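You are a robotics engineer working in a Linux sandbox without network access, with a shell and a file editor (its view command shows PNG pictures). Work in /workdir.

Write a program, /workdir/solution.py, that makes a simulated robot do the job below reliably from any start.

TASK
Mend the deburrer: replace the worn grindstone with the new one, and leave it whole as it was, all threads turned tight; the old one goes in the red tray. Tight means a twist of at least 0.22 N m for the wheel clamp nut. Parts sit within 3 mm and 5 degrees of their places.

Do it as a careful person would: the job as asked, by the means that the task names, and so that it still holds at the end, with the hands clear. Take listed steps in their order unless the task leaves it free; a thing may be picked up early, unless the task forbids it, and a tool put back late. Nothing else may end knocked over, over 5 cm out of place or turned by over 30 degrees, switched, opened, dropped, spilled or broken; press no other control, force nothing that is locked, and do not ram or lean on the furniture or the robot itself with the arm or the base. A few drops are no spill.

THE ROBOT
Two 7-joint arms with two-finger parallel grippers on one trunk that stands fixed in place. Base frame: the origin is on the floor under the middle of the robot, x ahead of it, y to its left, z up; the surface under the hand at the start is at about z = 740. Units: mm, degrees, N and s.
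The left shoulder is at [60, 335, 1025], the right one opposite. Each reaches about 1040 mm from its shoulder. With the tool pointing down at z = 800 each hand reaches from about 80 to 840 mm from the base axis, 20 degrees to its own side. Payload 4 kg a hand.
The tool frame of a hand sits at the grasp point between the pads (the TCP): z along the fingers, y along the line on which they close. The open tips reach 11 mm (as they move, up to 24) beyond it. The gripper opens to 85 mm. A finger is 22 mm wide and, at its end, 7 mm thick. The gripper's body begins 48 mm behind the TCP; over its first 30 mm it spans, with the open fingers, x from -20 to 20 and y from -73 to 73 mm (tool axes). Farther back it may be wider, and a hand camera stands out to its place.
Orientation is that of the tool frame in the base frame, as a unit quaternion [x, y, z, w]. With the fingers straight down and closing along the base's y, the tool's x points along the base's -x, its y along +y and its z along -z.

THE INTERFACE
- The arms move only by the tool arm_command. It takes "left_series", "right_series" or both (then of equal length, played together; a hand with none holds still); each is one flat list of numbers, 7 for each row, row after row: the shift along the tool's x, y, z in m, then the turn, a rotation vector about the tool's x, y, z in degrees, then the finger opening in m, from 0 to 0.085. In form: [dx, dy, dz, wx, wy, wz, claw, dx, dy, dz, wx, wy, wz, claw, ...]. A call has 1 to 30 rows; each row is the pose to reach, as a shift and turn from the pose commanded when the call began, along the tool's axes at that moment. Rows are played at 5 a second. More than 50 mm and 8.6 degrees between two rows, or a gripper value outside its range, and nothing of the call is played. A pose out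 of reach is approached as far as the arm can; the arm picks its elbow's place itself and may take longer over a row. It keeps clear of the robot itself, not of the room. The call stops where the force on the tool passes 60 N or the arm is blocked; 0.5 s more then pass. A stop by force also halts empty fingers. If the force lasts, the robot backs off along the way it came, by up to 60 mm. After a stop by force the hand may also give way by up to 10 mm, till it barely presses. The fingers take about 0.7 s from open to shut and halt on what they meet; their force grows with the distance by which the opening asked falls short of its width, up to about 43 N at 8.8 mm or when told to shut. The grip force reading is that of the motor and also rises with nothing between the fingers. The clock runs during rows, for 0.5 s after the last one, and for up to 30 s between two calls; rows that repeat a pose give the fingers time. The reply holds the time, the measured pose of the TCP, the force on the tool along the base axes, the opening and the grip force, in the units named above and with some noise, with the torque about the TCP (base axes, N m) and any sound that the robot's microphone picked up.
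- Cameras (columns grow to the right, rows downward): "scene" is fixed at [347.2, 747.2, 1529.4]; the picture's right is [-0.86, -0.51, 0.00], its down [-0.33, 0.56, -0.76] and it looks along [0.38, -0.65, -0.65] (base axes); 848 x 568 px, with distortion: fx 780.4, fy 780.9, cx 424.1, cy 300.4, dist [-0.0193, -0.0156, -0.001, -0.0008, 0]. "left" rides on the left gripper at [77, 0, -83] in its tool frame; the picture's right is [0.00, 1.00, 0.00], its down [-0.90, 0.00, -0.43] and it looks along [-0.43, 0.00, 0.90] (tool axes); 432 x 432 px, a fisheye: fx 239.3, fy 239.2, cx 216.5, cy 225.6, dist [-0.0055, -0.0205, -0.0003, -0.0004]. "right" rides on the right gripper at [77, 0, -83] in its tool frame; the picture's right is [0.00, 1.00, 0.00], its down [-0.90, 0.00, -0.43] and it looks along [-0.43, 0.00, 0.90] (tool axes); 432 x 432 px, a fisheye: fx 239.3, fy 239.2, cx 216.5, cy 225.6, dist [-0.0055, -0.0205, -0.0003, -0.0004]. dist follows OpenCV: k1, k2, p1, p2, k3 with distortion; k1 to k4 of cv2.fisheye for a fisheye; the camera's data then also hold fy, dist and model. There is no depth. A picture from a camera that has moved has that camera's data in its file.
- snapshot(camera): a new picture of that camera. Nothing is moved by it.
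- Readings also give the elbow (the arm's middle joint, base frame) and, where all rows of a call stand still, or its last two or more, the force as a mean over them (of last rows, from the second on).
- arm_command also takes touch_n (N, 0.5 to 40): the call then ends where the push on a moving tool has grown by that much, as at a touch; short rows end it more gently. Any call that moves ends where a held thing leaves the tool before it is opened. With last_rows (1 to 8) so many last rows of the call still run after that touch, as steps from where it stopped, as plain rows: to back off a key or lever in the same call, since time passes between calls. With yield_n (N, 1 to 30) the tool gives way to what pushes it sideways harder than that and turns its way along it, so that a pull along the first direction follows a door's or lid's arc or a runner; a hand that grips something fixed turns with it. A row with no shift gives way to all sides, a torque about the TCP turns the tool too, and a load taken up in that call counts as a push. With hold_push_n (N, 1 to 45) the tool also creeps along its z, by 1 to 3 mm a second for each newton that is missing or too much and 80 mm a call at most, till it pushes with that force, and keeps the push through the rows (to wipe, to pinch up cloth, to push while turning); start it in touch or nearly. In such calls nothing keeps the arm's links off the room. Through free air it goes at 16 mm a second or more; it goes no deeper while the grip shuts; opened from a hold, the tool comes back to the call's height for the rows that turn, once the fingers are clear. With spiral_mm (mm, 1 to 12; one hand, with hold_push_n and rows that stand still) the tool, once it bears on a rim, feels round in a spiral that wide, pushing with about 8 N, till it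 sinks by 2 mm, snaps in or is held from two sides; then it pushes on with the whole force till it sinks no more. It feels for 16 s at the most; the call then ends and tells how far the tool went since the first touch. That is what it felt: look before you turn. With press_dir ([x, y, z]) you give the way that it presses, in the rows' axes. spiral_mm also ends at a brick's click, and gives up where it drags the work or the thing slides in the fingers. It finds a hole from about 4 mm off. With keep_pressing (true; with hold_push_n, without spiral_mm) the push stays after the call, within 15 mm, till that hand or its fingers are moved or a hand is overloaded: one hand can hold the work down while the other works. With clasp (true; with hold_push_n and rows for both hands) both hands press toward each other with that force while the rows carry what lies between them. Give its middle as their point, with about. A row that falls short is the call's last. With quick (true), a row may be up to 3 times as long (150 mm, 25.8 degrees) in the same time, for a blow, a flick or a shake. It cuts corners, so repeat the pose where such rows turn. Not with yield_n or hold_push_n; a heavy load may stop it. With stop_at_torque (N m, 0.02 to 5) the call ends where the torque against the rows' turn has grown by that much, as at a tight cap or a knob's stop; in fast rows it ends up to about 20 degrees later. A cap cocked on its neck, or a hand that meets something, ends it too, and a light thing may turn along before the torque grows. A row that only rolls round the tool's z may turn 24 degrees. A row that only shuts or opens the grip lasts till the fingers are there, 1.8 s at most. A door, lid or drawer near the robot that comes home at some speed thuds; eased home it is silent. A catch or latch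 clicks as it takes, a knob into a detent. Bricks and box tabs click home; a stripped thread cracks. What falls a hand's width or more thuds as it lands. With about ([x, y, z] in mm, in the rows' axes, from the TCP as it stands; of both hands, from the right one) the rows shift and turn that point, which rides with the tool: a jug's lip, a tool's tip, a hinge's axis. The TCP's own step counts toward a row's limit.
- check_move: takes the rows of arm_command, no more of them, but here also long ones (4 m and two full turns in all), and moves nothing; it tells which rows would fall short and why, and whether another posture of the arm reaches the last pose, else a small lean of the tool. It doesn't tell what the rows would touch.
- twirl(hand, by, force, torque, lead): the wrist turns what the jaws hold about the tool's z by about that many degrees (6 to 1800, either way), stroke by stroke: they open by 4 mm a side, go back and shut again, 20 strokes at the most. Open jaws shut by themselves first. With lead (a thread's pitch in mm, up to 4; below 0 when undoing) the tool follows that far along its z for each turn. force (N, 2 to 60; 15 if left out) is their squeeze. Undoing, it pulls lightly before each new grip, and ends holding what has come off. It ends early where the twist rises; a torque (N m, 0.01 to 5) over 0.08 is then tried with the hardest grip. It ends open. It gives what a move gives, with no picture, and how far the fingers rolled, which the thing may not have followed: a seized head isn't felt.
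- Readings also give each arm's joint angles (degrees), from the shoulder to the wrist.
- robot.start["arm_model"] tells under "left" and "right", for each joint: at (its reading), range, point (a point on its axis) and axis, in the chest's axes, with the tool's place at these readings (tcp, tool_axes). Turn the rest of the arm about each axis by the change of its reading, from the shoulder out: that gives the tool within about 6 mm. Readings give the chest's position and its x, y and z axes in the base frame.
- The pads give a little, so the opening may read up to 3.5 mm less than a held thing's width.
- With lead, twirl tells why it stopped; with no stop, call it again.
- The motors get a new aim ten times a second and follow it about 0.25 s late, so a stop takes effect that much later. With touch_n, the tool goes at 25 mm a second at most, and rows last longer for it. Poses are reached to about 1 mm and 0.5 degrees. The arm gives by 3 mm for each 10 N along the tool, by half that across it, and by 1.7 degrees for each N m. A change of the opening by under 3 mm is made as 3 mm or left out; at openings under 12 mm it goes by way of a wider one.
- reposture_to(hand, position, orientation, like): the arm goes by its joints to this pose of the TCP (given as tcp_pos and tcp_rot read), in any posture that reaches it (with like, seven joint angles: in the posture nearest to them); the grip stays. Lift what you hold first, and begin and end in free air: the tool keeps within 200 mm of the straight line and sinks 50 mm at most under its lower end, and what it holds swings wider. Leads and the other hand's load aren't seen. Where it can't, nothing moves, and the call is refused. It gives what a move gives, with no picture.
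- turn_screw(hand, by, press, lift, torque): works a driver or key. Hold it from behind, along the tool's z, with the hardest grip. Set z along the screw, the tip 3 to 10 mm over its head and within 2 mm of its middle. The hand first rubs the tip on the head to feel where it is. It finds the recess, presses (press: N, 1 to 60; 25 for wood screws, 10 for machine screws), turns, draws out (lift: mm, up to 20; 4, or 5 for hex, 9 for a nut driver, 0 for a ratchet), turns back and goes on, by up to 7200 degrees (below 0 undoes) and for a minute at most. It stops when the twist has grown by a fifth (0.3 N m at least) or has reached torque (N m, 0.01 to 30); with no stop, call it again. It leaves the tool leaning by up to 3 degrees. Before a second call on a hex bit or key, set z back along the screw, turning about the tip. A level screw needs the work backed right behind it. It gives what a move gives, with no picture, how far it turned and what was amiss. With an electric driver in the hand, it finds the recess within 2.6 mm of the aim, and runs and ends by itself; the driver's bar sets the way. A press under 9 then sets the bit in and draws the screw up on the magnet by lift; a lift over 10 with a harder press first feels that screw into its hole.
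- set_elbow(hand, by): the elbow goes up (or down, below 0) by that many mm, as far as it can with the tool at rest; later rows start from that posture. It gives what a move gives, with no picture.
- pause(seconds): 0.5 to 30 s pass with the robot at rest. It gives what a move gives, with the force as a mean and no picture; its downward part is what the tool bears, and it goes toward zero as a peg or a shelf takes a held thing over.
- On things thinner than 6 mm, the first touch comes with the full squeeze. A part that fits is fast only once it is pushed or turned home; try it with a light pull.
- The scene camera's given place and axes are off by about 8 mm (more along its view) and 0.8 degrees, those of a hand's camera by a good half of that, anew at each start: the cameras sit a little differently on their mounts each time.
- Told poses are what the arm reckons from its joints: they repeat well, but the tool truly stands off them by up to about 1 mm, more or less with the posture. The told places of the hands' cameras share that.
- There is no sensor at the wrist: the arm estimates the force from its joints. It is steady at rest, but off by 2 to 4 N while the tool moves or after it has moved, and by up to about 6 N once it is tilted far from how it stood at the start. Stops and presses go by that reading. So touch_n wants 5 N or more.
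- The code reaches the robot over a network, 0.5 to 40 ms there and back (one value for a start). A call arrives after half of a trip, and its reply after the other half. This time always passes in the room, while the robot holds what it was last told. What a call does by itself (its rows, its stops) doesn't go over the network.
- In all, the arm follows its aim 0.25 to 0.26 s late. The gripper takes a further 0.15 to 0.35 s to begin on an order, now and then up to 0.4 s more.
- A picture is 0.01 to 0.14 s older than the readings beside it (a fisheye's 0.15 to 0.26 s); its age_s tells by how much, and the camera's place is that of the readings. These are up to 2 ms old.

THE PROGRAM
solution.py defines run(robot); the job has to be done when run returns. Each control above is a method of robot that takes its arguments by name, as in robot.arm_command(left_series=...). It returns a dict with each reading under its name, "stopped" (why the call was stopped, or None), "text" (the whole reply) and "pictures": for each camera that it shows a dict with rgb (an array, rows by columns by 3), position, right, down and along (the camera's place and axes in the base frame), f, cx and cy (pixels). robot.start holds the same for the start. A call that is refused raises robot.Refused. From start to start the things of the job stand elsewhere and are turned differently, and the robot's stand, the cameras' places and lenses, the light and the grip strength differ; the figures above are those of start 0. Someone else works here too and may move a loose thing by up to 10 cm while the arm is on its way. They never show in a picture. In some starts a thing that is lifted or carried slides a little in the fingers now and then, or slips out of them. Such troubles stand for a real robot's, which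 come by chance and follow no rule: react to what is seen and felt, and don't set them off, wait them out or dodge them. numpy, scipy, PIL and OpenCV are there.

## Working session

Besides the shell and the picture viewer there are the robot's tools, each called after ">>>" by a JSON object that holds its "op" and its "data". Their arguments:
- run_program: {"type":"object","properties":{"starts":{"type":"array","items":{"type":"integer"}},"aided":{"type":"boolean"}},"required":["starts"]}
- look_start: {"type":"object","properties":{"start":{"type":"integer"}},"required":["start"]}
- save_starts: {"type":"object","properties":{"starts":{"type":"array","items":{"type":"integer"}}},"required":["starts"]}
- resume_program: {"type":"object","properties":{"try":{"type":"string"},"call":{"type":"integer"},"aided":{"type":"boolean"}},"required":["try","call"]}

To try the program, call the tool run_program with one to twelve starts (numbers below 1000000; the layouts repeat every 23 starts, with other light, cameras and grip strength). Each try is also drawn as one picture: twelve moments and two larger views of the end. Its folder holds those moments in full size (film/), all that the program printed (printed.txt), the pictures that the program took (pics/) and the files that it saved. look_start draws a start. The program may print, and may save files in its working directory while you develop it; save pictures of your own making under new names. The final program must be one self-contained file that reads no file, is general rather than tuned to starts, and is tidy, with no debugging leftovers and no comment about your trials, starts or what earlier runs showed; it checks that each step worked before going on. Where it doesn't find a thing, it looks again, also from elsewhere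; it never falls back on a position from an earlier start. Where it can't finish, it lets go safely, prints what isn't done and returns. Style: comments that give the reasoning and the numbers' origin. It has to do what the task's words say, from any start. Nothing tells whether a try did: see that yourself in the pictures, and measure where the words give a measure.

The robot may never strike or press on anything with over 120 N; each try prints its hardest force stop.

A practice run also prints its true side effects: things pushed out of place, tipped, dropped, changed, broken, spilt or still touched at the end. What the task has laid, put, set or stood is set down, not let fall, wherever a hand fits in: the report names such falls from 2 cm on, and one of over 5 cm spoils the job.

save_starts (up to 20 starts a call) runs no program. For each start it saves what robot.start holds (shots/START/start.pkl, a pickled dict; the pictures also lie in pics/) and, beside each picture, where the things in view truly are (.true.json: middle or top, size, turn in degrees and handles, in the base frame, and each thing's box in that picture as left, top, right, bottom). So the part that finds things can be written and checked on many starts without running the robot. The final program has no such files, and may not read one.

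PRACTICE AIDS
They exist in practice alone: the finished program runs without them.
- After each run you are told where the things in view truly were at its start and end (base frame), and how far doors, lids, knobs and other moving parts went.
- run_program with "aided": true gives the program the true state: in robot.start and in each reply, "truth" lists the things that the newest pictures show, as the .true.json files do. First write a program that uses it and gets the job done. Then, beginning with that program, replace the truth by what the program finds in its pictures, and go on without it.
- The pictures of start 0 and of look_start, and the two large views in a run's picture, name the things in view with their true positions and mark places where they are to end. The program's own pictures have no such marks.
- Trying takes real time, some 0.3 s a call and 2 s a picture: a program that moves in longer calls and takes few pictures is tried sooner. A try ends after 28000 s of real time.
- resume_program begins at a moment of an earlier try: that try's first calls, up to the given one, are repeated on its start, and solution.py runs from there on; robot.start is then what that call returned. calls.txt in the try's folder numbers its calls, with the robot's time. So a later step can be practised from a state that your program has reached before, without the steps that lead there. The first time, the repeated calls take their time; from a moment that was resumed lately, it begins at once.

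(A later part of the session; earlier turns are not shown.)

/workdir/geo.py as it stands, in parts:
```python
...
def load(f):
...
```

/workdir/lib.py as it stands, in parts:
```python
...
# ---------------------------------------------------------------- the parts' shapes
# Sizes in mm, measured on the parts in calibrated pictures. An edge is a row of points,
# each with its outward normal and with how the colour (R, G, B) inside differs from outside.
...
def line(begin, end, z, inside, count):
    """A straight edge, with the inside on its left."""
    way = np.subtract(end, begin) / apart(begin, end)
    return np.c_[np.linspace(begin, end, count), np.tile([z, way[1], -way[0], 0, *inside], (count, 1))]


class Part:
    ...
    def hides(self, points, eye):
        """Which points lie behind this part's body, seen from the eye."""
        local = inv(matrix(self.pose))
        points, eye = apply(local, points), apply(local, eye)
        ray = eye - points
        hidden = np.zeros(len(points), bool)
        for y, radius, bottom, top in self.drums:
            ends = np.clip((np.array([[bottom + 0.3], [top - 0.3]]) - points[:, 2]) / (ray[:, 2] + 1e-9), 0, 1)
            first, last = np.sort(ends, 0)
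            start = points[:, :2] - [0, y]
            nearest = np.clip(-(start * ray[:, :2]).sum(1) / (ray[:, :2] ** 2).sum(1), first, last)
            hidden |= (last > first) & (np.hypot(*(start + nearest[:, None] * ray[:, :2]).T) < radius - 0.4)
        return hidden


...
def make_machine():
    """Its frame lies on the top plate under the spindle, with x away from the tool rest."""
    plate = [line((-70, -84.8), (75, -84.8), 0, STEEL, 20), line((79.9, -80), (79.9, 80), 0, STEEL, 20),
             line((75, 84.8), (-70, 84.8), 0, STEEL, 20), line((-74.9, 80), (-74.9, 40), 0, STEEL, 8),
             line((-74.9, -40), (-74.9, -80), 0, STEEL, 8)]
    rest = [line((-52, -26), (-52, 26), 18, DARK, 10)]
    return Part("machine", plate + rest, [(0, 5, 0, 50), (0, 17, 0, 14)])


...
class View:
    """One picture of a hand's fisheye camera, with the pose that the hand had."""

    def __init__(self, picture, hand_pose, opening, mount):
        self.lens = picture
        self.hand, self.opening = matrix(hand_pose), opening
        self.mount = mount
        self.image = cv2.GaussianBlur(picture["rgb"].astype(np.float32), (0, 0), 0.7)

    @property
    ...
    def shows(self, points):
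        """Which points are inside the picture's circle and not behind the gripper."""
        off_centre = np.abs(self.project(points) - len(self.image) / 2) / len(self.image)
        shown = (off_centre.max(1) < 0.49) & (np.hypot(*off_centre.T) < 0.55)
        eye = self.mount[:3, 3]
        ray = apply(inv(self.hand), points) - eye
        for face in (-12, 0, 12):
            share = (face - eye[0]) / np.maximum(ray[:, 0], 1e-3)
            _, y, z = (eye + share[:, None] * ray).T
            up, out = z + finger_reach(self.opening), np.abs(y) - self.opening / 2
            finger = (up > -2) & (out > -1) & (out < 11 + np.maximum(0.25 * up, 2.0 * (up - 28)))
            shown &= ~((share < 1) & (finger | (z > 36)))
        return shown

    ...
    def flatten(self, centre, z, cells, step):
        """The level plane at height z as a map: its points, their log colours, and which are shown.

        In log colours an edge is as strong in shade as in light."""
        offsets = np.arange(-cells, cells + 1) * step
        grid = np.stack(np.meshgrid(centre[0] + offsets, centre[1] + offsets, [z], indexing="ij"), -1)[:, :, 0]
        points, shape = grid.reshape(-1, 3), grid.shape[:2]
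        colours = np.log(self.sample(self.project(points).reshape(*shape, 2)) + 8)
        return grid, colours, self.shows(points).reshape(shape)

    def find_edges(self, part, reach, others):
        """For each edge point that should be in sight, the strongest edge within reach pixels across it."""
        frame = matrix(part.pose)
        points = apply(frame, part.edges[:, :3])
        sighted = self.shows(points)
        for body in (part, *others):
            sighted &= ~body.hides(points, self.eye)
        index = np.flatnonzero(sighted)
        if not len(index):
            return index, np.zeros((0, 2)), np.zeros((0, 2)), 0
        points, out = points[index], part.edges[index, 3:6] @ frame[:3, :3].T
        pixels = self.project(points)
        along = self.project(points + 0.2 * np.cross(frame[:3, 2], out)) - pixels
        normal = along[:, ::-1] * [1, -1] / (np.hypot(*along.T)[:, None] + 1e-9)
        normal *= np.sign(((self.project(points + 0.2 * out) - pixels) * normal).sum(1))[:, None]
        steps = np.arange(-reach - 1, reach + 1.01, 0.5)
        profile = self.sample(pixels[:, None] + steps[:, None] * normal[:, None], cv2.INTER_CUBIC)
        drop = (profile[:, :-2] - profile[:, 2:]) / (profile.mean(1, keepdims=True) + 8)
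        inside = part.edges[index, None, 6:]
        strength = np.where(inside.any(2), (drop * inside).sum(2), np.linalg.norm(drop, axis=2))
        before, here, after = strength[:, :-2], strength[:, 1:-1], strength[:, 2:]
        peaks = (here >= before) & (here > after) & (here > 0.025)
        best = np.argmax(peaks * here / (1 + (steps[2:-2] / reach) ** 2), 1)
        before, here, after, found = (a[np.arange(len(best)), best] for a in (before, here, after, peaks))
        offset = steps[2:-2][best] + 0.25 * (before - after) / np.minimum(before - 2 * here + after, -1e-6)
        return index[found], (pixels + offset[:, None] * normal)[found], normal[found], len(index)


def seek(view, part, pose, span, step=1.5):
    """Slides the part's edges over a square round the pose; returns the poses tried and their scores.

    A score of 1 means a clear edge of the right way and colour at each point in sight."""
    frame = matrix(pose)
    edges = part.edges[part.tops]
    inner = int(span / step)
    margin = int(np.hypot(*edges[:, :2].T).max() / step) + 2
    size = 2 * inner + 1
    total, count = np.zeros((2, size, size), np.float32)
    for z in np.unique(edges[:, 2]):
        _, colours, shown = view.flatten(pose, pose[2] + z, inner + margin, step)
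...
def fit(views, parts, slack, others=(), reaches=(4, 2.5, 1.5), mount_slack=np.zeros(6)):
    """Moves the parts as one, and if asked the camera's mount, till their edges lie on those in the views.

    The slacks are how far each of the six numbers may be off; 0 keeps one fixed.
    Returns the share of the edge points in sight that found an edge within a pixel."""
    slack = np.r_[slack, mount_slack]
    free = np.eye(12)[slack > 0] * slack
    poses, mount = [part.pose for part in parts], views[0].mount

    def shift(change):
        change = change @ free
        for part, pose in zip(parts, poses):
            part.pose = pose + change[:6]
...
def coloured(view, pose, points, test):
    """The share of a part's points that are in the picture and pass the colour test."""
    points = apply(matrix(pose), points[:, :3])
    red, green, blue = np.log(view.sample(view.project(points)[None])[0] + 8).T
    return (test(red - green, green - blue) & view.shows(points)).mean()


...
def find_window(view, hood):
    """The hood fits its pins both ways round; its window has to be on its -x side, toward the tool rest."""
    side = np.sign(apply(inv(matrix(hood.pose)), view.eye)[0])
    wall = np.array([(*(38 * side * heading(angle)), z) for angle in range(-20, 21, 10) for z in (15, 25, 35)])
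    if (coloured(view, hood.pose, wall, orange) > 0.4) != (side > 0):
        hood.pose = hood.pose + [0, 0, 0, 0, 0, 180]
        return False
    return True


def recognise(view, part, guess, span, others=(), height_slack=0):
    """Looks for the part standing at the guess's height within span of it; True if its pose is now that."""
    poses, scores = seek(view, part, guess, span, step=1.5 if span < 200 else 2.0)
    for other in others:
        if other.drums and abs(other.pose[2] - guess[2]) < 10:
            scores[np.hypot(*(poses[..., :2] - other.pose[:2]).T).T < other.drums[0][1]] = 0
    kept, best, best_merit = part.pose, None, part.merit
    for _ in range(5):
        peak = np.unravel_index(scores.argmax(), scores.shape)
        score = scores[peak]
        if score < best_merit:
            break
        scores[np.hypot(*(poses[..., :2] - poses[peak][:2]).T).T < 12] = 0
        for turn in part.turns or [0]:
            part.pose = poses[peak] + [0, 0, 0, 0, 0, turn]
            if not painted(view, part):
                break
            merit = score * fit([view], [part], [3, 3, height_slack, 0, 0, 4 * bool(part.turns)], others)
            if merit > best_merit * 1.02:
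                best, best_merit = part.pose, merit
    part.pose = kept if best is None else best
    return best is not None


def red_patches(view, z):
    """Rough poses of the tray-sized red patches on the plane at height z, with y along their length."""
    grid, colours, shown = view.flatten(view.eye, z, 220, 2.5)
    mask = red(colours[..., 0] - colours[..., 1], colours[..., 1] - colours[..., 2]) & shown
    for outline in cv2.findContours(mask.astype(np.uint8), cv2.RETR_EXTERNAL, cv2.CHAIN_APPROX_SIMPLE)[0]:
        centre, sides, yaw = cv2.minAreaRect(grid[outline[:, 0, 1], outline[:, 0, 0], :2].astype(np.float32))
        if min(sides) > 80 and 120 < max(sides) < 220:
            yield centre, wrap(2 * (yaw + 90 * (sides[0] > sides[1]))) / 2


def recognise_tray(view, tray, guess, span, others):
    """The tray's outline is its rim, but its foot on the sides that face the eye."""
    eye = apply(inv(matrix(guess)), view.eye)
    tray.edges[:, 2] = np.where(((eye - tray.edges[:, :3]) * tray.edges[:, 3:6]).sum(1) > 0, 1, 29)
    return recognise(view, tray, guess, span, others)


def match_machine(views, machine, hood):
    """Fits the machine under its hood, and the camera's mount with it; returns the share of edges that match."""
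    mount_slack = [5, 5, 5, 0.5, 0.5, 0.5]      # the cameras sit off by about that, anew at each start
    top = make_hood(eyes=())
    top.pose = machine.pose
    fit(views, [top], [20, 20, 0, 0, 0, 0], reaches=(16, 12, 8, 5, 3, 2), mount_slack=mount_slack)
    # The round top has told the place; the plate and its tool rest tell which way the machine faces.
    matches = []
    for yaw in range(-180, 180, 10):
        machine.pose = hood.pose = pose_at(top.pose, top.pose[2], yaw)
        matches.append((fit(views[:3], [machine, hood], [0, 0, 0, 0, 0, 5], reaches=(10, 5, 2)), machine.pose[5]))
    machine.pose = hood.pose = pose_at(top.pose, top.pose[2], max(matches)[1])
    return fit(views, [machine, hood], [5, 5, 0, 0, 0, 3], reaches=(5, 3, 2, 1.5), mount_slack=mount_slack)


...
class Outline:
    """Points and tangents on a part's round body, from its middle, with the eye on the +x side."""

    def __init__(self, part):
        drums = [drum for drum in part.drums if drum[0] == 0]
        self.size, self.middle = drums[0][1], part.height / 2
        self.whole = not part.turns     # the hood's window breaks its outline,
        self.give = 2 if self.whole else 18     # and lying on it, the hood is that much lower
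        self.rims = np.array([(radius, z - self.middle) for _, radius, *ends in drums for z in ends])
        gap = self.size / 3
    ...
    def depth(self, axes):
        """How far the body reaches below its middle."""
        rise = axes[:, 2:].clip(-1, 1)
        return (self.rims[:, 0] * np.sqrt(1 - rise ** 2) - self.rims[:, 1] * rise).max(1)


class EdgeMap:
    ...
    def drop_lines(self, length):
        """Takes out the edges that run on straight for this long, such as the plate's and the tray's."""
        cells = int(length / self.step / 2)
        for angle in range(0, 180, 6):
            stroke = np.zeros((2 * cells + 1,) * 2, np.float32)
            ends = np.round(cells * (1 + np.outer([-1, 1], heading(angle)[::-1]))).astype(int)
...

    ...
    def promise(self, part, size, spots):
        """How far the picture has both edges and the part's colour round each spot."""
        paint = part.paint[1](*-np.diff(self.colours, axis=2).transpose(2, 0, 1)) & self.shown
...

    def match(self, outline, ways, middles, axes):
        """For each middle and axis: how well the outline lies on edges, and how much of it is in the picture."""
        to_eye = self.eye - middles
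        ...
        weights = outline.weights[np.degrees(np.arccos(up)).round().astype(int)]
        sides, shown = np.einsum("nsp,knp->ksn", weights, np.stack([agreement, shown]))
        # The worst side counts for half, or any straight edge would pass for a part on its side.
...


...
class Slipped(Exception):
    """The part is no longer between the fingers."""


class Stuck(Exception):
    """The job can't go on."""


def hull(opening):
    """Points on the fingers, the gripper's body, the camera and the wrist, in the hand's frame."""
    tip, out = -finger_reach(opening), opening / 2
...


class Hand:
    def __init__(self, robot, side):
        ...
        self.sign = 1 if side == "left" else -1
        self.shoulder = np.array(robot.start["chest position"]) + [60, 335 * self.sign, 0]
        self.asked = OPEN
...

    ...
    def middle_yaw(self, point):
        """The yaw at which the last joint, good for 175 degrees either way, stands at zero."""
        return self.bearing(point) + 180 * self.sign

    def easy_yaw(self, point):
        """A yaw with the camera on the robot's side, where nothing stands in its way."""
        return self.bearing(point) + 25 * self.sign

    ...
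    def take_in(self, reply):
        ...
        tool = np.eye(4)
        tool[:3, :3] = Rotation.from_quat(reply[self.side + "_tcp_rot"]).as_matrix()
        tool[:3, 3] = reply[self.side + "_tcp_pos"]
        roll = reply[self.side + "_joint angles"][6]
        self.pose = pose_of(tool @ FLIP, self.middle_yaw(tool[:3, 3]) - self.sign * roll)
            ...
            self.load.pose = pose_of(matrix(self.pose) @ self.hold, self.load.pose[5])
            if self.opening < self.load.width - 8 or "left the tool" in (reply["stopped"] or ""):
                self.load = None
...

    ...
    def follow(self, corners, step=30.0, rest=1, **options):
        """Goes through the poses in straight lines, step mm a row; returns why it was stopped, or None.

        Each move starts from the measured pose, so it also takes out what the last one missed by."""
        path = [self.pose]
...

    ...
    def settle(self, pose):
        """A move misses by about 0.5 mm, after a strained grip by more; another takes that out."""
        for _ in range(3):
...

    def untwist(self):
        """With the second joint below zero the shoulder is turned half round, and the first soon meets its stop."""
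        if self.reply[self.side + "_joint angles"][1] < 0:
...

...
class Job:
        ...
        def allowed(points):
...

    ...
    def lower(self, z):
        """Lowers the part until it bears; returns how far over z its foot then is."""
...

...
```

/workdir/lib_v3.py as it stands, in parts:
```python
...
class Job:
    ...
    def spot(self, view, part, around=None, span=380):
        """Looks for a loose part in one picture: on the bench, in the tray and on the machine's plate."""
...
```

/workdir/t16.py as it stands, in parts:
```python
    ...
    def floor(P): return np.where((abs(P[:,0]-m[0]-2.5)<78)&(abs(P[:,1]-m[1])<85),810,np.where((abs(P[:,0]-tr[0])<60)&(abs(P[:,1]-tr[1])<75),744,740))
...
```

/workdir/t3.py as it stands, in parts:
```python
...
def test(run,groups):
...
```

```bash
cd /workdir && cp lib.py lib_v4_pre.py && cat > p1_vision.py <<'E'
"""Mends the deburrer: hood off, nut off, worn stone into the red tray, new stone on, nut tight, hood back.

All places come from the hands' cameras, by fitting each thing's known edges to the pictures. One hand
works at a time. Each grip, lift and fit is checked by feel and by sight, and a part that has slipped or
been moved is looked for and taken again. Units: mm, degrees and N, in the base frame.
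"""
from contextlib import suppress
from itertools import product

import cv2
import numpy as np
from scipy.spatial.transform import Rotation

# ---------------------------------------------------------------- poses
# A pose is (x, y, z, tilt about x, tilt about y, yaw). A part's frame has its origin in the
# middle of its foot. A hand's frame is its tool frame turned over, so that z points up the
# wrist and a hand with its fingers down has no tilt.

FLIP = np.diag([-1.0, 1.0, -1.0, 1.0])
inv = np.linalg.inv


def pose_at(xy, z, yaw=0.0):
    return np.array([xy[0], xy[1], z, 0.0, 0.0, yaw])


def raised(pose, by):
    return pose + [0, 0, by, 0, 0, 0]


def matrix(pose):
    result = np.eye(4)
    tilt = cv2.Rodrigues(np.radians([pose[3], pose[4], 0.0]))[0]
    result[:3, :3] = tilt @ cv2.Rodrigues(np.radians([0.0, 0.0, pose[5]]))[0]
    result[:3, 3] = pose[:3]
    return result


def tilt_to(axis):
    x, y, z = axis
    return np.degrees(np.arctan2(np.hypot(x, y), z)) * heading(np.degrees(np.arctan2(x, -y)))


def pose_of(frame, near_yaw=0.0):
    tilt = tilt_to(frame[:3, 2])
    level = matrix([0, 0, 0, *tilt, 0]).T @ frame
    yaw = np.degrees(np.arctan2(level[1, 0], level[0, 0]))
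    return np.r_[frame[:3, 3], tilt, near_yaw + wrap(yaw - near_yaw)]


def apply(frame, points):
    return points @ frame[:3, :3].T + frame[:3, 3]


def heading(degrees):
    return np.stack([np.cos(np.radians(degrees)), np.sin(np.radians(degrees))], -1)


def wrap(degrees):
    return (degrees + 180) % 360 - 180


def unit(vectors):
    return vectors / (np.linalg.norm(vectors, axis=-1, keepdims=True) + 1e-9)


def apart(a, b):
    """The level distance between two points, or from each of many points to one."""
    return np.linalg.norm(np.asarray(a)[..., :2] - np.asarray(b)[:2], axis=-1)


def distance(a, b):
    return np.linalg.norm(a[..., :3] - b[:3], axis=-1)


def tilt_of(pose):
    return np.hypot(pose[3], pose[4])


# ---------------------------------------------------------------- the parts' shapes
# The sizes are the parts' own, measured in calibrated pictures. An edge is a row of points, each
# with its outward normal and with how the colour (R, G, B) inside it differs from that outside.

ANY, DARK = (0, 0, 0), (-0.58, -0.58, -0.58)
ORANGE, RED, STEEL = (0.71, 0, -0.71), (0.3, -0.67, -0.67), (-0.58, -0.58, 0.3)
OLIVE_ON_GREY, WHITE_ON_PINK = (0.6, 0.75, 0), (0, 0.85, 0.5)
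PINS = (-53.6, 53.6)    # where the machine's pins and the hood's eyes stand on their y axes


def circle(radius, z, inside, count, y=0.0):
    out = heading(np.arange(count) * 360 / count + 7)
    return np.c_[radius * out + [0, y], np.full(count, z), out, np.zeros(count), np.tile(inside, (count, 1))]


def line(begin, end, z, inside, count):
    """A straight edge, with the inside on its left."""
    way = np.subtract(end, begin) / apart(begin, end)
    return np.c_[np.linspace(begin, end, count), np.tile([z, way[1], -way[0], 0, *inside], (count, 1))]


class Part:
    def __init__(self, name, edges, drums, paint=None, merit=0.0, turns=(), marks=(), width=0.0, grip=0.0):
        self.name = name
        self.edges = np.vstack(edges)
        self.tops = self.edges[:, 2] > 15   # the edges that show from any side
        self.drums = drums      # its body as upright cylinders: (y, radius, bottom, top)
        self.paint = paint      # points on it, and a test of their colour
        self.merit = merit      # the least match that counts as seeing it: about half of a clear one
        self.turns = turns      # yaws to try when looking for it; none if it is round
        self.marks = marks      # radii of the rings that both its faces show
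        self.width = width      # its width where the fingers take it
        self.grip = grip        # the height of the TCP over its foot when they do
        self.height = max((top for *_, top in drums), default=0)
        self.pose = None

    @property
    def middle(self):
        return apply(matrix(self.pose), np.array([0, 0, self.height / 2]))

    def hides(self, points, eye):
        """Which points lie behind this part's body, seen from the eye."""
        local = inv(matrix(self.pose))
        points, eye = apply(local, points), apply(local, eye)
        ray = eye - points
        hidden = np.zeros(len(points), bool)
        for y, radius, bottom, top in self.drums:
            ends = np.clip((np.array([[bottom + 0.3], [top - 0.3]]) - points[:, 2]) / (ray[:, 2] + 1e-9), 0, 1)
            first, last = np.sort(ends, 0)
            offset = points[:, :2] - [0, y]
            nearest = np.clip(-(offset * ray[:, :2]).sum(1) / (ray[:, :2] ** 2).sum(1), first, last)
            hidden |= (last > first) & (np.hypot(*(offset + nearest[:, None] * ray[:, :2]).T) < radius - 0.4)
        return hidden


# Colour tests on the log ratios R/G and G/B, which don't change with brightness.
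def pink(rg, gb):
    return (rg - gb > 0.15) & (gb < 0.2)


def grey(rg, gb):
    return (rg - gb < 0.18) & (rg < 0.25)


def orange(rg, gb):
    return (rg > 0.2) & (gb > 0.25) & (rg + gb > 0.55)


def red(rg, gb):
    return (rg > 0.3) & (rg - gb > 0.25)


def make_stone(name, label, colour):
    rings = [circle(28, 19.5, ANY, 28), circle(18, 20.3, label, 20), circle(5.2, 20.3, DARK, 14),
             circle(28, 1, ANY, 20)]
    paint = circle(23, 20, ANY, 24), colour
    return Part(name, rings, [(0, 28, 1, 19.5)], paint, 0.27, marks=(5.2, 18), width=56, grip=26)


def make_nut():
    rings = [circle(14.3, 20, ANY, 24), circle(5.1, 20, DARK, 20), circle(18, 2, ANY, 12)]
    drums = [(0, 14.6, 0, 20), (0, 18, 0, 2)]
    return Part("nut", rings, drums, (circle(10, 20, ANY, 24), grey), 0.45, marks=(5.1,), width=30, grip=29)


def make_hood(eyes=PINS):
    """A fit catches its eyes from about 5 degrees off. Without them it is round."""
    rings = [circle(38.8, 64.8, ORANGE, 48), circle(11.9, 85.7, DARK, 16)]
    drums = [(0, 39, 0, 64.8), (0, 12, 64.8, 85.7)]
    for y in eyes:
        rings += [circle(10.1, 14.4, ORANGE, 16, y), circle(4.0, 14.4, DARK, 8, y)]
        drums += [(y, 10, 0, 14.4)]
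    turns = sorted(np.arange(-90, 90, 7.5), key=abs) if eyes else ()
    return Part("hood", rings, drums, (circle(30, 64.8, ANY, 24), orange), 0.22, turns, width=24, grip=92)


def make_tray():
    corners = np.array([(-60, -75), (60, -75), (60, 75), (-60, 75), (-60, -75)])
    rim = [line(0.9 * a + 0.1 * b, 0.1 * a + 0.9 * b, 29, RED, 12) for a, b in zip(corners, corners[1:])]
    return Part("tray", rim, [], (circle(45, 4, ANY, 24), red), 0.35, [0])


def make_machine():
    """Its frame lies on the top plate under the spindle, with x away from the tool rest."""
    plate = [line((-70, -84.8), (75, -84.8), 0, STEEL, 20), line((79.9, -80), (79.9, 80), 0, STEEL, 20),
             line((75, 84.8), (-70, 84.8), 0, STEEL, 20), line((-74.9, 80), (-74.9, 40), 0, STEEL, 8),
             line((-74.9, -40), (-74.9, -80), 0, STEEL, 8)]
    rest = [line((-52, -26), (-52, 26), 18, DARK, 10)]
    return Part("machine", plate + rest, [(0, 5, 0, 50), (0, 17, 0, 14)])


# ---------------------------------------------------------------- seeing a part that stands

def finger_reach(opening):
    """How far the fingertips stand beyond the TCP: they swing out from 11 to 24 mm as they close."""
    return np.interp(opening, [0, 28, 55, 70, 85], [24, 23.5, 20, 16.5, 11])


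class View:
    """One picture of a hand's fisheye camera, with the pose that the hand had."""

    def __init__(self, picture, hand_pose, opening, mount):
        self.lens = picture
        self.hand, self.opening = matrix(hand_pose), opening
        self.mount = mount
        self.image = cv2.GaussianBlur(picture["rgb"].astype(np.float32), (0, 0), 0.7)

    @property
    def eye(self):
        return (self.hand @ self.mount)[:3, 3]

    def project(self, points):
        x, y, z = apply(inv(self.hand @ self.mount), points).T
        across = np.hypot(x, y) + 1e-9
        angle = np.minimum(np.arctan2(across, z), 1.3)
        scale = angle * np.polyval([*self.lens["dist"][::-1], 1], angle ** 2) / across
        return np.c_[self.lens["cx"] + self.lens["f"] * scale * x, self.lens["cy"] + self.lens["fy"] * scale * y]

    def shows(self, points):
        """Which points are inside the picture's circle and not behind the gripper."""
        off_centre = np.abs(self.project(points) - len(self.image) / 2) / len(self.image)
        shown = (off_centre.max(1) < 0.49) & (np.hypot(*off_centre.T) < 0.55)
        eye = self.mount[:3, 3]
        ray = apply(inv(self.hand), points) - eye
        for face in (-12, 0, 12):       # the fingers are 22 mm wide and thicken toward their links
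            share = (face - eye[0]) / np.maximum(ray[:, 0], 1e-3)
            _, y, z = (eye + share[:, None] * ray).T
            up, out = z + finger_reach(self.opening), np.abs(y) - self.opening / 2
            finger = (up > -2) & (out > -1) & (out < 11 + np.maximum(0.25 * up, 2.0 * (up - 28)))
            shown &= ~((share < 1) & (finger | (z > 36)))
        return shown

    def sample(self, pixels, how=cv2.INTER_LINEAR):
        return cv2.remap(self.image, pixels.astype(np.float32), None, how)

    def colours(self, points):
        """Log colours, in which an edge is as strong in shade as in light. The 8 damps the grain in the dark."""
        return np.log(self.sample(self.project(points)[None])[0] + 8)

    def flatten(self, centre, z, cells, step):
        """The level plane at height z as a map: its points, their log colours, and which are shown."""
        offsets = np.arange(-cells, cells + 1) * step
        grid = np.stack(np.meshgrid(centre[0] + offsets, centre[1] + offsets, [z], indexing="ij"), -1)[:, :, 0]
        points, shape = grid.reshape(-1, 3), grid.shape[:2]
        colours = np.log(self.sample(self.project(points).reshape(*shape, 2)) + 8)
        return grid, colours, self.shows(points).reshape(shape)

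    def find_edges(self, part, reach, others):
        """For each edge point that should be in sight, the strongest edge within reach pixels across it.

        Returns the points that found one, its pixel and its normal, and how many points were in sight."""
        frame = matrix(part.pose)
        points = apply(frame, part.edges[:, :3])
        sighted = self.shows(points)
        for body in (part, *others):
            sighted &= ~body.hides(points, self.eye)
        index = np.flatnonzero(sighted)
        if not len(index):
            return index, np.zeros((0, 2)), np.zeros((0, 2)), 0
        points, out = points[index], part.edges[index, 3:6] @ frame[:3, :3].T
        pixels = self.project(points)
        along = self.project(points + 0.2 * np.cross(frame[:3, 2], out)) - pixels
        normal = unit(along[:, ::-1] * [1, -1])
        normal *= np.sign(((self.project(points + 0.2 * out) - pixels) * normal).sum(1))[:, None]
        steps = np.arange(-reach - 1, reach + 1.01, 0.5)
        profile = self.sample(pixels[:, None] + steps[:, None] * normal[:, None], cv2.INTER_CUBIC)
        drop = (profile[:, :-2] - profile[:, 2:]) / (profile.mean(1, keepdims=True) + 8)
        inside = part.edges[index, None, 6:]
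        strength = np.where(inside.any(2), (drop * inside).sum(2), np.linalg.norm(drop, axis=2))
        before, here, after = strength[:, :-2], strength[:, 1:-1], strength[:, 2:]
        peaks = (here >= before) & (here > after) & (here > 0.025)      # 2.5 % a pixel is above the grain
        best = np.argmax(peaks * here / (1 + (steps[2:-2] / reach) ** 2), 1)
        before, here, after, found = (a[np.arange(len(best)), best] for a in (before, here, after, peaks))
        offset = steps[2:-2][best] + 0.25 * (before - after) / np.minimum(before - 2 * here + after, -1e-6)
        return index[found], (pixels + offset[:, None] * normal)[found], normal[found], len(index)


def seek(view, part, pose, span, step):
    """Slides the part's edges over a square round the pose; returns the poses tried and their scores.

    A score of 1 means a clear edge of the right way and colour at each point in sight."""
    frame = matrix(pose)
    edges = part.edges[part.tops]
    inner = int(span / step)
    margin = int(np.hypot(*edges[:, :2].T).max() / step) + 2
    size = 2 * inner + 1
    total, count = np.zeros((2, size, size), np.float32)
    for z in np.unique(edges[:, 2]):
        _, colours, shown = view.flatten(pose, pose[2] + z, inner + margin, step)
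        slope_x, slope_y = np.gradient(cv2.GaussianBlur(colours, (0, 0), 0.8), axis=(0, 1))
        norm = shown / ((slope_x ** 2 + slope_y ** 2).sum(2) + 0.03 ** 2)
        for edge in edges[edges[:, 2] == z]:
            i, j = margin + np.round(frame[:2, :2] @ edge[:2] / step).astype(int)
            window = np.s_[i:i + size, j:j + size]
            nx, ny = (frame[:2, :2] @ edge[3:5]).astype(np.float32)
            across = -nx * slope_x[window] - ny * slope_y[window]
            along = ny * slope_x[window] - nx * slope_y[window]
            power = (across ** 2).sum(2)
            if edge[6:].any():
                power *= np.sign(across @ edge[6:].astype(np.float32))
            total += (power - (along ** 2).sum(2)) * norm[window]
            count += shown[window]
    offsets = np.arange(-inner, inner + 1) * step
    poses = np.tile(pose, (size, size, 1))
    poses[..., :2] += np.stack(np.meshgrid(offsets, offsets, indexing="ij"), -1)
    return poses, total / np.maximum(count, 0.7 * count.max() + 1)


def fit(views, parts, slack, others=(), reaches=(4, 2.5, 1.5), mount_slack=(0,) * 6):
    """Moves the parts as one, and if asked the camera's mount, till their edges lie on those in the views.

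    The slacks are how far each of the six numbers may be off; 0 keeps one fixed.
    Returns the share of the edge points in sight that found an edge within a pixel."""
    slack = np.r_[slack, mount_slack]
    free = np.eye(12)[slack > 0] * slack
    poses, mount = [part.pose for part in parts], views[0].mount

    def shift(change):
        change = change @ free
        for part, pose in zip(parts, poses):
            part.pose = pose + change[:6]
        for view in views:
            view.mount = mount @ matrix(change[6:])

    def misfit(change):
        shift(change)
        return np.concatenate([((view.project(apply(matrix(part.pose), part.edges[index, :3])) - pixels) * normal).sum(1)
                               for view, part, (index, pixels, normal, _) in matches])

    change = np.zeros(len(free))
    for reach in reaches:
        matches = [(view, part, view.find_edges(part, reach, [p for p in (*parts, *others) if p is not part]))
                   for view in views for part in parts]
        error = misfit(change)
        slopes = np.array([(misfit(change + nudge) - error) / 1e-3 for nudge in 1e-3 * np.eye(len(free))]).T
        step = np.zeros(len(free))
        # Reweighting lets stray edges (shadows, glints) drop out. An edge is good to about 0.4 pixels.
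        for spread in np.geomspace(reach, max(0.4, reach / 4), 6):
            weighted = slopes.T / (1 + ((error + slopes @ step) / spread) ** 2) / 0.4 ** 2
            step = -np.linalg.solve(weighted @ slopes + np.eye(len(free)), weighted @ error + change)
        change = change + step
        error = misfit(change)
    return (np.abs(error) < 1).sum() / max(sum(match[3] for _, _, match in matches), 30)


def coloured(view, pose, points, test):
    """The share of a part's points that are in the picture and pass the colour test."""
    points = apply(matrix(pose), points[:, :3])
    r, g, b = view.colours(points).T
    return (test(r - g, g - b) & view.shows(points)).mean()


def painted(view, part):
    return coloured(view, part.pose, *part.paint) >= 0.35


def shows_eyes(view, hood):
    """Whether the hood's eyes are where its pose has them. The pins hide about a quarter of each."""
    return coloured(view, hood.pose, np.vstack([circle(7, 14.4, ANY, 12, y) for y in PINS]), orange) > 0.6


def find_window(view, hood):
    """The hood fits its pins both ways round; its window has to be on its -x side, toward the tool rest.

    Turns the hood's pose half round if the picture says so; True if it was right."""
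    side = np.sign(apply(inv(matrix(hood.pose)), view.eye)[0])
    wall = np.array([(*(38 * side * heading(angle)), z) for angle in range(-20, 21, 10) for z in (15, 25, 35)])
    if (coloured(view, hood.pose, wall, orange) > 0.4) != (side > 0):
        hood.pose = hood.pose + [0, 0, 0, 0, 0, 180]
        return False
    return True


def recognise(view, part, guess, span, others=(), height_slack=0):
    """Looks for the part standing at the guess's height within span of it; True if its pose is now that."""
    poses, scores = seek(view, part, guess, span, step=1.5 if span < 200 else 2.0)
    for other in others:
        if other.drums and abs(other.pose[2] - guess[2]) < 10:
            scores[apart(poses, other.pose) < other.drums[0][1]] = 0
    kept, best, best_merit = part.pose, None, part.merit
    for _ in range(5):
        peak = np.unravel_index(scores.argmax(), scores.shape)
        score = scores[peak]
        if score < best_merit:
            break
        scores[apart(poses, poses[peak]) < 12] = 0
        for turn in part.turns or [0]:
            part.pose = poses[peak] + [0, 0, 0, 0, 0, turn]
            if not painted(view, part):
                break
            merit = score * fit([view], [part], [3, 3, height_slack, 0, 0, 4 * bool(part.turns)], others)
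            if merit > best_merit * 1.02:
                best, best_merit = part.pose, merit
    part.pose = kept if best is None else best
    return best is not None


def red_patches(view, z):
    """Rough poses of the tray-sized red patches on the plane at height z, with y along their length."""
    grid, colours, shown = view.flatten(view.eye, z, 220, 2.5)
    mask = red(colours[..., 0] - colours[..., 1], colours[..., 1] - colours[..., 2]) & shown
    for outline in cv2.findContours(mask.astype(np.uint8), cv2.RETR_EXTERNAL, cv2.CHAIN_APPROX_SIMPLE)[0]:
        centre, sides, yaw = cv2.minAreaRect(grid[outline[:, 0, 1], outline[:, 0, 0], :2].astype(np.float32))
        if min(sides) > 80 and 120 < max(sides) < 220:
            yield centre, wrap(2 * (yaw + 90 * (sides[0] > sides[1]))) / 2


def recognise_tray(view, tray, guess, span, others):
    """The tray's outline is its rim, but its foot on the sides that face the eye."""
    eye = apply(inv(matrix(guess)), view.eye)
    tray.edges[:, 2] = np.where(((eye - tray.edges[:, :3]) * tray.edges[:, 3:6]).sum(1) > 0, 1, 29)
    return recognise(view, tray, guess, span, others)


def match_machine(views, machine, hood):
    """Fits the machine under its hood, and the camera's mount with it; returns the share of edges that match."""
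    mount_slack = [5, 5, 5, 0.5, 0.5, 0.5]      # a hand's camera may sit about that far off its given place
    top = make_hood(eyes=())
    top.pose = machine.pose
    fit(views, [top], [20, 20, 0, 0, 0, 0], reaches=(16, 12, 8, 5, 3, 2), mount_slack=mount_slack)
    # The round top has told the place; the plate and its tool rest tell which way the machine faces.
    matches = []
    for yaw in range(-180, 180, 10):
        machine.pose = hood.pose = pose_at(top.pose, top.pose[2], yaw)
        matches.append((fit(views[:3], [machine, hood], [0, 0, 0, 0, 0, 5], reaches=(10, 5, 2)), machine.pose[5]))
    machine.pose = hood.pose = pose_at(top.pose, top.pose[2], max(matches)[1])
    return fit(views, [machine, hood], [5, 5, 0, 0, 0, 3], reaches=(5, 3, 2, 1.5), mount_slack=mount_slack)
E
cat > p1b_tumbled.py <<'E'


# ---------------------------------------------------------------- seeing a part that has tumbled
# A part that has slipped may lie any way round. Only its round body is matched then,
# so a middle and an axis place it, and thousands of those can be tried at once.

class Outline:
    """Points and tangents on a part's round body, from its middle, with the eye on the +x side."""

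    def __init__(self, part):
        drums = [drum for drum in part.drums if drum[0] == 0]
        self.size, self.middle = drums[0][1], part.height / 2
        # The hood's window breaks its outline, and lying on that the hood is up to 18 mm lower.
        self.whole = not part.turns
        self.give = 2 if self.whole else 18
        self.rims = np.array([(radius, z - self.middle) for _, radius, *ends in drums for z in ends])
        gap = self.size / 3
        rings = [*self.rims, *product(part.marks, (-self.middle, self.middle))]
        rows = [(*(radius * heading(angle)), z, *heading(angle + 90), 0) for radius, z in rings
                for angle in np.linspace(0, 360, max(8, int(2 * np.pi * radius / gap)), endpoint=False)]
        rows += [(0, side * radius, z - self.middle, 0, 0, 1) for _, radius, bottom, top in drums
                 for side in (-1, 1) for z in np.arange(bottom + gap / 2, top, 0.7 * gap)]
        self.points, self.tangents = np.hsplit(np.array(rows, np.float32), 2)
        # For each degree between the axis and the line of sight: the points in sight, on each of four sides.
        body = Part(part.name, [part.edges], drums)
        body.pose = pose_at((0, 0), -self.middle)
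        self.weights = np.zeros((181, 4, len(rows)), np.float32)
        for weights, (z, x) in zip(self.weights, heading(np.arange(181))):
            sides = np.argmax(heading([0, 90, 180, 270]) @ np.array([[-z, 0, x], [0, 1, 0]]) @ self.points.T, 0)
            weights[sides, np.arange(len(rows))] = ~body.hides(self.points, 250 * np.array([x, 1e-3, z]))
        self.weights /= self.weights.sum(2, keepdims=True) + 2.5

    def depth(self, axes):
        """How far the body reaches below its middle."""
        rise = axes[:, 2:].clip(-1, 1)
        return (self.rims[:, 0] * np.sqrt(1 - rise ** 2) - self.rims[:, 1] * rise).max(1)


class EdgeMap:
    """The way that a picture's edges run, drawn on a level plane. Angles are doubled, so their sense drops out."""

    def __init__(self, view, centre, span):
        self.eye, self.z = view.eye.astype(np.float32), centre[2]
        self.step = (self.eye[2] - self.z) / view.lens["f"]
        grid, self.colours, self.shown = view.flatten(centre, self.z, int(span / self.step), self.step)
        self.corner = grid[0, 0]
        x, y = np.gradient(self.colours, axis=(0, 1))
        weight = self.shown / ((x * x + y * y).sum(2) + 0.035 ** 2)
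        self.ways = np.dstack([(y * y - x * x).sum(2) * weight, -2 * (x * y).sum(2) * weight, self.shown])

    def drop_lines(self, length):
        """Takes out the edges that run on straight for this long, such as the plate's and the tray's."""
        cells = int(length / self.step / 2)
        for angle in range(0, 180, 6):
            stroke = np.zeros((2 * cells + 1,) * 2, np.float32)
            ends = np.round(cells * (1 + np.outer([-1, 1], heading(angle)[::-1]))).astype(int)
            cv2.line(stroke, *ends.tolist(), 1.0)
            along = self.ways[..., :2] @ heading(2 * angle)
            straight = cv2.filter2D((along > 0.3).astype(np.float32), -1, stroke / stroke.sum()) > 0.85
            covered = cv2.filter2D(straight.astype(np.float32), -1, stroke) > 0.5
            self.ways[covered & (along > 0), :2] = 0

    def blurred(self, layers, by):
        return cv2.GaussianBlur(layers.astype(np.float32), (0, 0), by / self.step)

    def sample(self, layers, rays):
        scale = (self.z - self.eye[2]) / rays[2]
        column, row = ((self.eye[i] - self.corner[i] + rays[i] * scale) / self.step for i in (1, 0))
        return cv2.remap(layers, column.astype(np.float32), row.astype(np.float32), cv2.INTER_LINEAR)

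    def promise(self, part, size, spots):
        """How far the picture has both edges and the part's colour round each spot."""
        paint = part.paint[1](*-np.diff(self.colours, axis=2).transpose(2, 0, 1)) & self.shown
        busy = np.linalg.norm(self.ways[..., :2], axis=2)
        both = self.blurred(paint, size / 2).clip(0, 0.4) * self.blurred(busy, size / 2).clip(0, 0.3)
        return self.sample(both, (spots - self.eye).T.reshape(3, -1, 1000)).ravel()

    def match(self, outline, blur, middles, axes):
        """For each middle and axis: how well the outline lies on edges, and how much of it is in the picture."""
        to_eye = self.eye - middles
        up = (unit(to_eye) * axes).sum(1).clip(-1, 1)
        toward = unit(unit(to_eye) - up[:, None] * axes)
        basis = np.stack([toward.T, np.cross(axes, toward).T, axes.T], 2)
        rays, runs = basis @ outline.points.T - to_eye.T[..., None], basis @ outline.tangents.T
        x, y = runs[:2] - runs[2] * rays[:2] / rays[2]
        cosine, sine, shown = self.sample(self.blurred(self.ways, blur), rays).transpose(2, 0, 1)
        agreement = (cosine * (x * x - y * y) + sine * 2 * x * y) / (x * x + y * y + 0.05)
        weights = outline.weights[np.degrees(np.arccos(up)).round().astype(int)]
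        sides, shown = np.einsum("nsp,knp->ksn", weights, np.stack([agreement, shown]))
        # The worst side counts for half, or any straight edge would pass for a part on its side.
        worst = sides.min(0) if outline.whole else sides.mean(0)
        return np.stack([(sides.mean(0) + worst) / 2, shown.sum(0) / weights.sum((1, 2))])


def locate(views, part, around, span, floor, allowed):
    """The best match within span of a point, and its pose: random guesses, the best of them varied ever more finely.

    The two functions tell the height of the floor under points, and at which points the part's middle may be."""
    outline, random = Outline(part), np.random.default_rng(0)
    size = outline.size
    maps = [EdgeMap(view, around, 1.2 * span + 3 * size) for view in views]
    if span > 100:
        for edges in maps:
            edges.drop_lines(4 * size)
    spots = around[:3] + random.uniform(-span, span, (1000 * max(30, int(span)), 3))
    spots[:, 2] = floor(spots) + 0.7 * size
    promise = sum(edges.promise(part, size, spots) for edges in maps) * allowed(spots)
    middles = spots[np.argsort(-promise * random.uniform(0.7, 1, len(spots)))[:30000]]
    axes = unit(random.normal(size=middles.shape))
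    # Half of the guesses lie on the floor; the others may lean on something, up to 35 mm higher.
    middles[:, 2] = floor(middles) + outline.depth(axes) + random.uniform(-40, 35, len(axes)).clip(0)
    middles[:, 2] -= random.uniform(-outline.give, outline.give, len(axes)).clip(0)
    for blur, keep in zip(np.geomspace(0.16, 0.022, 8) * size + 0.2, np.geomspace(1500, 100, 8).astype(int)):
        middles, axes = middles.astype(np.float32), axes.astype(np.float32)
        total, seen = sum(edges.match(outline, blur, middles, axes) for edges in maps)
        sunk = (floor(middles) + outline.depth(axes) - middles[:, 2] - outline.give).clip(0)
        scores = (total / np.maximum(seen, 2.5) - 0.02 * sunk) * allowed(middles)
        order = np.argsort(-scores)
        score, middle, axis = scores[order[0]], middles[order[0]], axes[order[0]]
        # One guess is kept of those that are alike, so that the runners-up live on.
        kinds = np.round(np.c_[middles, axes * size / 2][order] / (3 * blur))
        best = order[np.sort(np.unique(kinds, axis=0, return_index=True)[1])[:keep]].repeat(10)
        change = random.normal(0, blur, (2, len(best), 3)) * (np.arange(len(best)) % 10 > 0)[:, None]
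        middles, axes = middles[best] + 0.7 * change[0], unit(axes[best] + 1.2 * change[1] / size)
    # A stone is the same on both faces. The hood on its side looks much the same end for end, but its knob is black.
    if len(part.drums) == 1 and axis[2] < 0:
        axis = -axis
    if not outline.whole and abs(axis[2]) < 0.4:
        body, knob = outline.rims[:, 1].reshape(2, 2).mean(1)
        ends = middle + np.outer([knob, 2 * body - knob], axis)
        light = sum(view.colours(ends).max(1) * view.shows(ends).all() for view in views)
        if light[1] < light[0] - 0.5:
            middle, axis = middle + 2 * body * axis, -axis
    return score, np.r_[middle - outline.middle * axis, tilt_to(axis), 0]
E
cat > p2_hand.py <<'E'


# ---------------------------------------------------------------- moving

WRIST = 309.5   # from the TCP to the wrist's middle, by the arm model
REACH = 726.0   # from the shoulder to the wrist: the two links make 735, and nearly straight they follow poorly
OPEN = 85.0
ELBOW_UP = [0, 15, -30, 80, 8, 88, 150]     # joint angles with the hand in front and the elbow over the shoulder


class Slipped(Exception):
    """The part is no longer between the fingers."""


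class Stuck(Exception):
    """The job can't go on."""


def hull(opening):
    """Points on the fingers, the gripper's body, the camera and the wrist, in the hand's frame."""
    tip, out = -finger_reach(opening), opening / 2
    fingers = [(x, side * (out + y), z) for x in (-11, 0, 11) for side in (-1, 1)
               for y, z in ((0, tip), (7, tip), (12, tip + 20), (15, tip + 36), (28, tip + 50))]
    body = list(product((-20, 20), np.linspace(-73, 73, 13), (48, 63, 78)))
    camera = [(x, y, z) for x, z in ((-45, 90), (-62, 76), (-76, 62), (-100, 76)) for y in (-20, 0, 20)]
    wrist = [(*(48 * way), z) for way in heading(np.arange(0, 360, 45)) for z in range(115, 330, 35)]
    return np.array(fingers + body + camera + wrist, float)


class Hand:
    def __init__(self, robot, side):
        self.robot, self.side = robot, side
        self.sign = 1 if side == "left" else -1
        self.shoulder = np.array(robot.start["chest position"]) + [60, 335 * self.sign, 0]
        self.asked = OPEN               # the opening that goes with each move
        self.load = self.hold = None    # the part in the fingers, and its frame in the hand's
        self.take_in(robot.start)
        picture = robot.start["pictures"][side]
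        camera = np.eye(4)
        camera[:3] = np.array([picture[key] for key in ("right", "down", "along", "position")]).T
        self.mount = inv(matrix(self.pose)) @ camera

    def bearing(self, point):
        return np.degrees(np.arctan2(point[1] - self.shoulder[1], point[0] - self.shoulder[0]))

    def middle_yaw(self, point):
        """The yaw at which the last joint, good for 175 degrees either way, stands at zero."""
        return self.bearing(point) + 180 * self.sign

    def easy_yaw(self, point):
        """A yaw with the camera on the robot's side, where nothing stands in its way."""
        return self.bearing(point) + 25 * self.sign

    def stretch(self, pose):
        return distance(apply(matrix(pose), np.array([0, 0, WRIST])), self.shoulder)

    def reaches(self, pose, spare=0):
        # The wrist bends by 117 degrees at most, so the hand leans little away from the shoulder.
        # The elbow swings to the side that the hand leans to, and right of the right arm is a wall.
        lean = matrix(pose)[:2, 2]
        return (290 < self.stretch(pose) < REACH - spare
                and abs(pose[5] - self.middle_yaw(pose)) < 168 - max(tilt_of(pose) - 18, 0) / 2
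                and lean @ heading(self.bearing(pose)) < 0.35 and (self.side == "left" or lean[1] > -0.32))

    def take_in(self, reply):
        """Updates the hand's pose, and its load's, from a reply; raises Slipped if the load has gone."""
        self.reply = reply
        tool = np.eye(4)
        tool[:3, :3] = Rotation.from_quat(reply[self.side + "_tcp_rot"]).as_matrix()
        tool[:3, 3] = reply[self.side + "_tcp_pos"]
        roll = reply[self.side + "_joint angles"][6]
        self.pose = pose_of(tool @ FLIP, self.middle_yaw(tool[:3, 3]) - self.sign * roll)
        self.opening = reply[self.side + "_width"]
        if self.load:
            self.load.pose = pose_of(matrix(self.pose) @ self.hold, self.load.pose[5])
            if self.opening < self.load.width - 8 or "left the tool" in (reply["stopped"] or ""):
                self.load = None
                raise Slipped

    def play(self, rows, **options):
        self.take_in(self.robot.arm_command(**{self.side + "_series": [float(v) for v in rows]}, **options))
        return self.reply["stopped"]

    def follow(self, corners, step=30.0, rest=1, **options):
        """Goes through the poses in straight lines, step mm a row; returns why it was stopped, or None.

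        Each move begins at the measured pose, so it also takes out what the last one missed by."""
        path = [self.pose]
        for corner in corners:
            way = corner - path[-1]
            count = max(1, np.ceil(np.linalg.norm(way[:3]) / step), np.ceil(np.linalg.norm(way[3:]) / 7.5))
            path += list(np.linspace(path[-1], corner, int(count) + 1)[1:])
        path += [path[-1]] * rest
        for first in range(0, len(path) - 1, 30):
            origin, rows = inv(matrix(path[first]) @ FLIP), []
            for pose in path[first + 1:first + 31]:
                change = origin @ matrix(pose) @ FLIP
                turn = Rotation.from_matrix(change[:3, :3]).as_rotvec(degrees=True)
                rows += [*change[:3, 3] / 1000, *turn, self.asked / 1000]
            if self.play(rows, **options):
                break
        return self.reply["stopped"]

    def move(self, pose, **options):
        return self.follow([pose], **options)

    def rise(self, by, **options):
        return self.move(raised(self.pose, by), **options)

    def settle(self, pose):
        """A move misses by about 0.5 mm, after a strained grip by more; another takes that out."""
        for _ in range(3):
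            self.move(pose, step=10, rest=2)
            if apart(pose, self.pose) < 0.6 and np.abs(pose - self.pose)[3:].max() < 0.5:
                return

    def untwist(self):
        """With the second joint below zero the shoulder is turned half round, and the first soon meets its stop."""
        if self.reply[self.side + "_joint angles"][1] < 0:
            self.rise(max(1120 - self.pose[2], 0))      # the tool may sink 50 mm on the way
            tool = matrix(self.pose) @ FLIP
            self.take_in(self.robot.reposture_to(hand=self.side, position=tool[:3, 3].tolist(), like=ELBOW_UP,
                                                 orientation=Rotation.from_matrix(tool[:3, :3]).as_quat().tolist()))

    def roll(self, by):
        """Turns the hand about its own axis; such rows may be 24 degrees long."""
        angles = [*np.linspace(0, by, int(abs(by) / 20) + 2)[1:], by, by]
        return self.play([v for angle in angles for v in (0, 0, 0, 0, 0, -angle, self.asked / 1000)])

    def set_fingers(self, opening):
        self.asked = min(opening, OPEN)
        self.follow([], rest=4)

    def let_go(self, opening):
        self.load = None
        self.set_fingers(opening)

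    def look(self):
        # A fisheye picture is up to 0.26 s old, and the arm swings a little after a move.
        self.take_in(self.robot.pause(seconds=0.5))
        picture = self.robot.snapshot(camera=self.side)["pictures"][self.side]
        return View(picture, self.pose, self.opening, self.mount)
E
```

```text
(no output)
```

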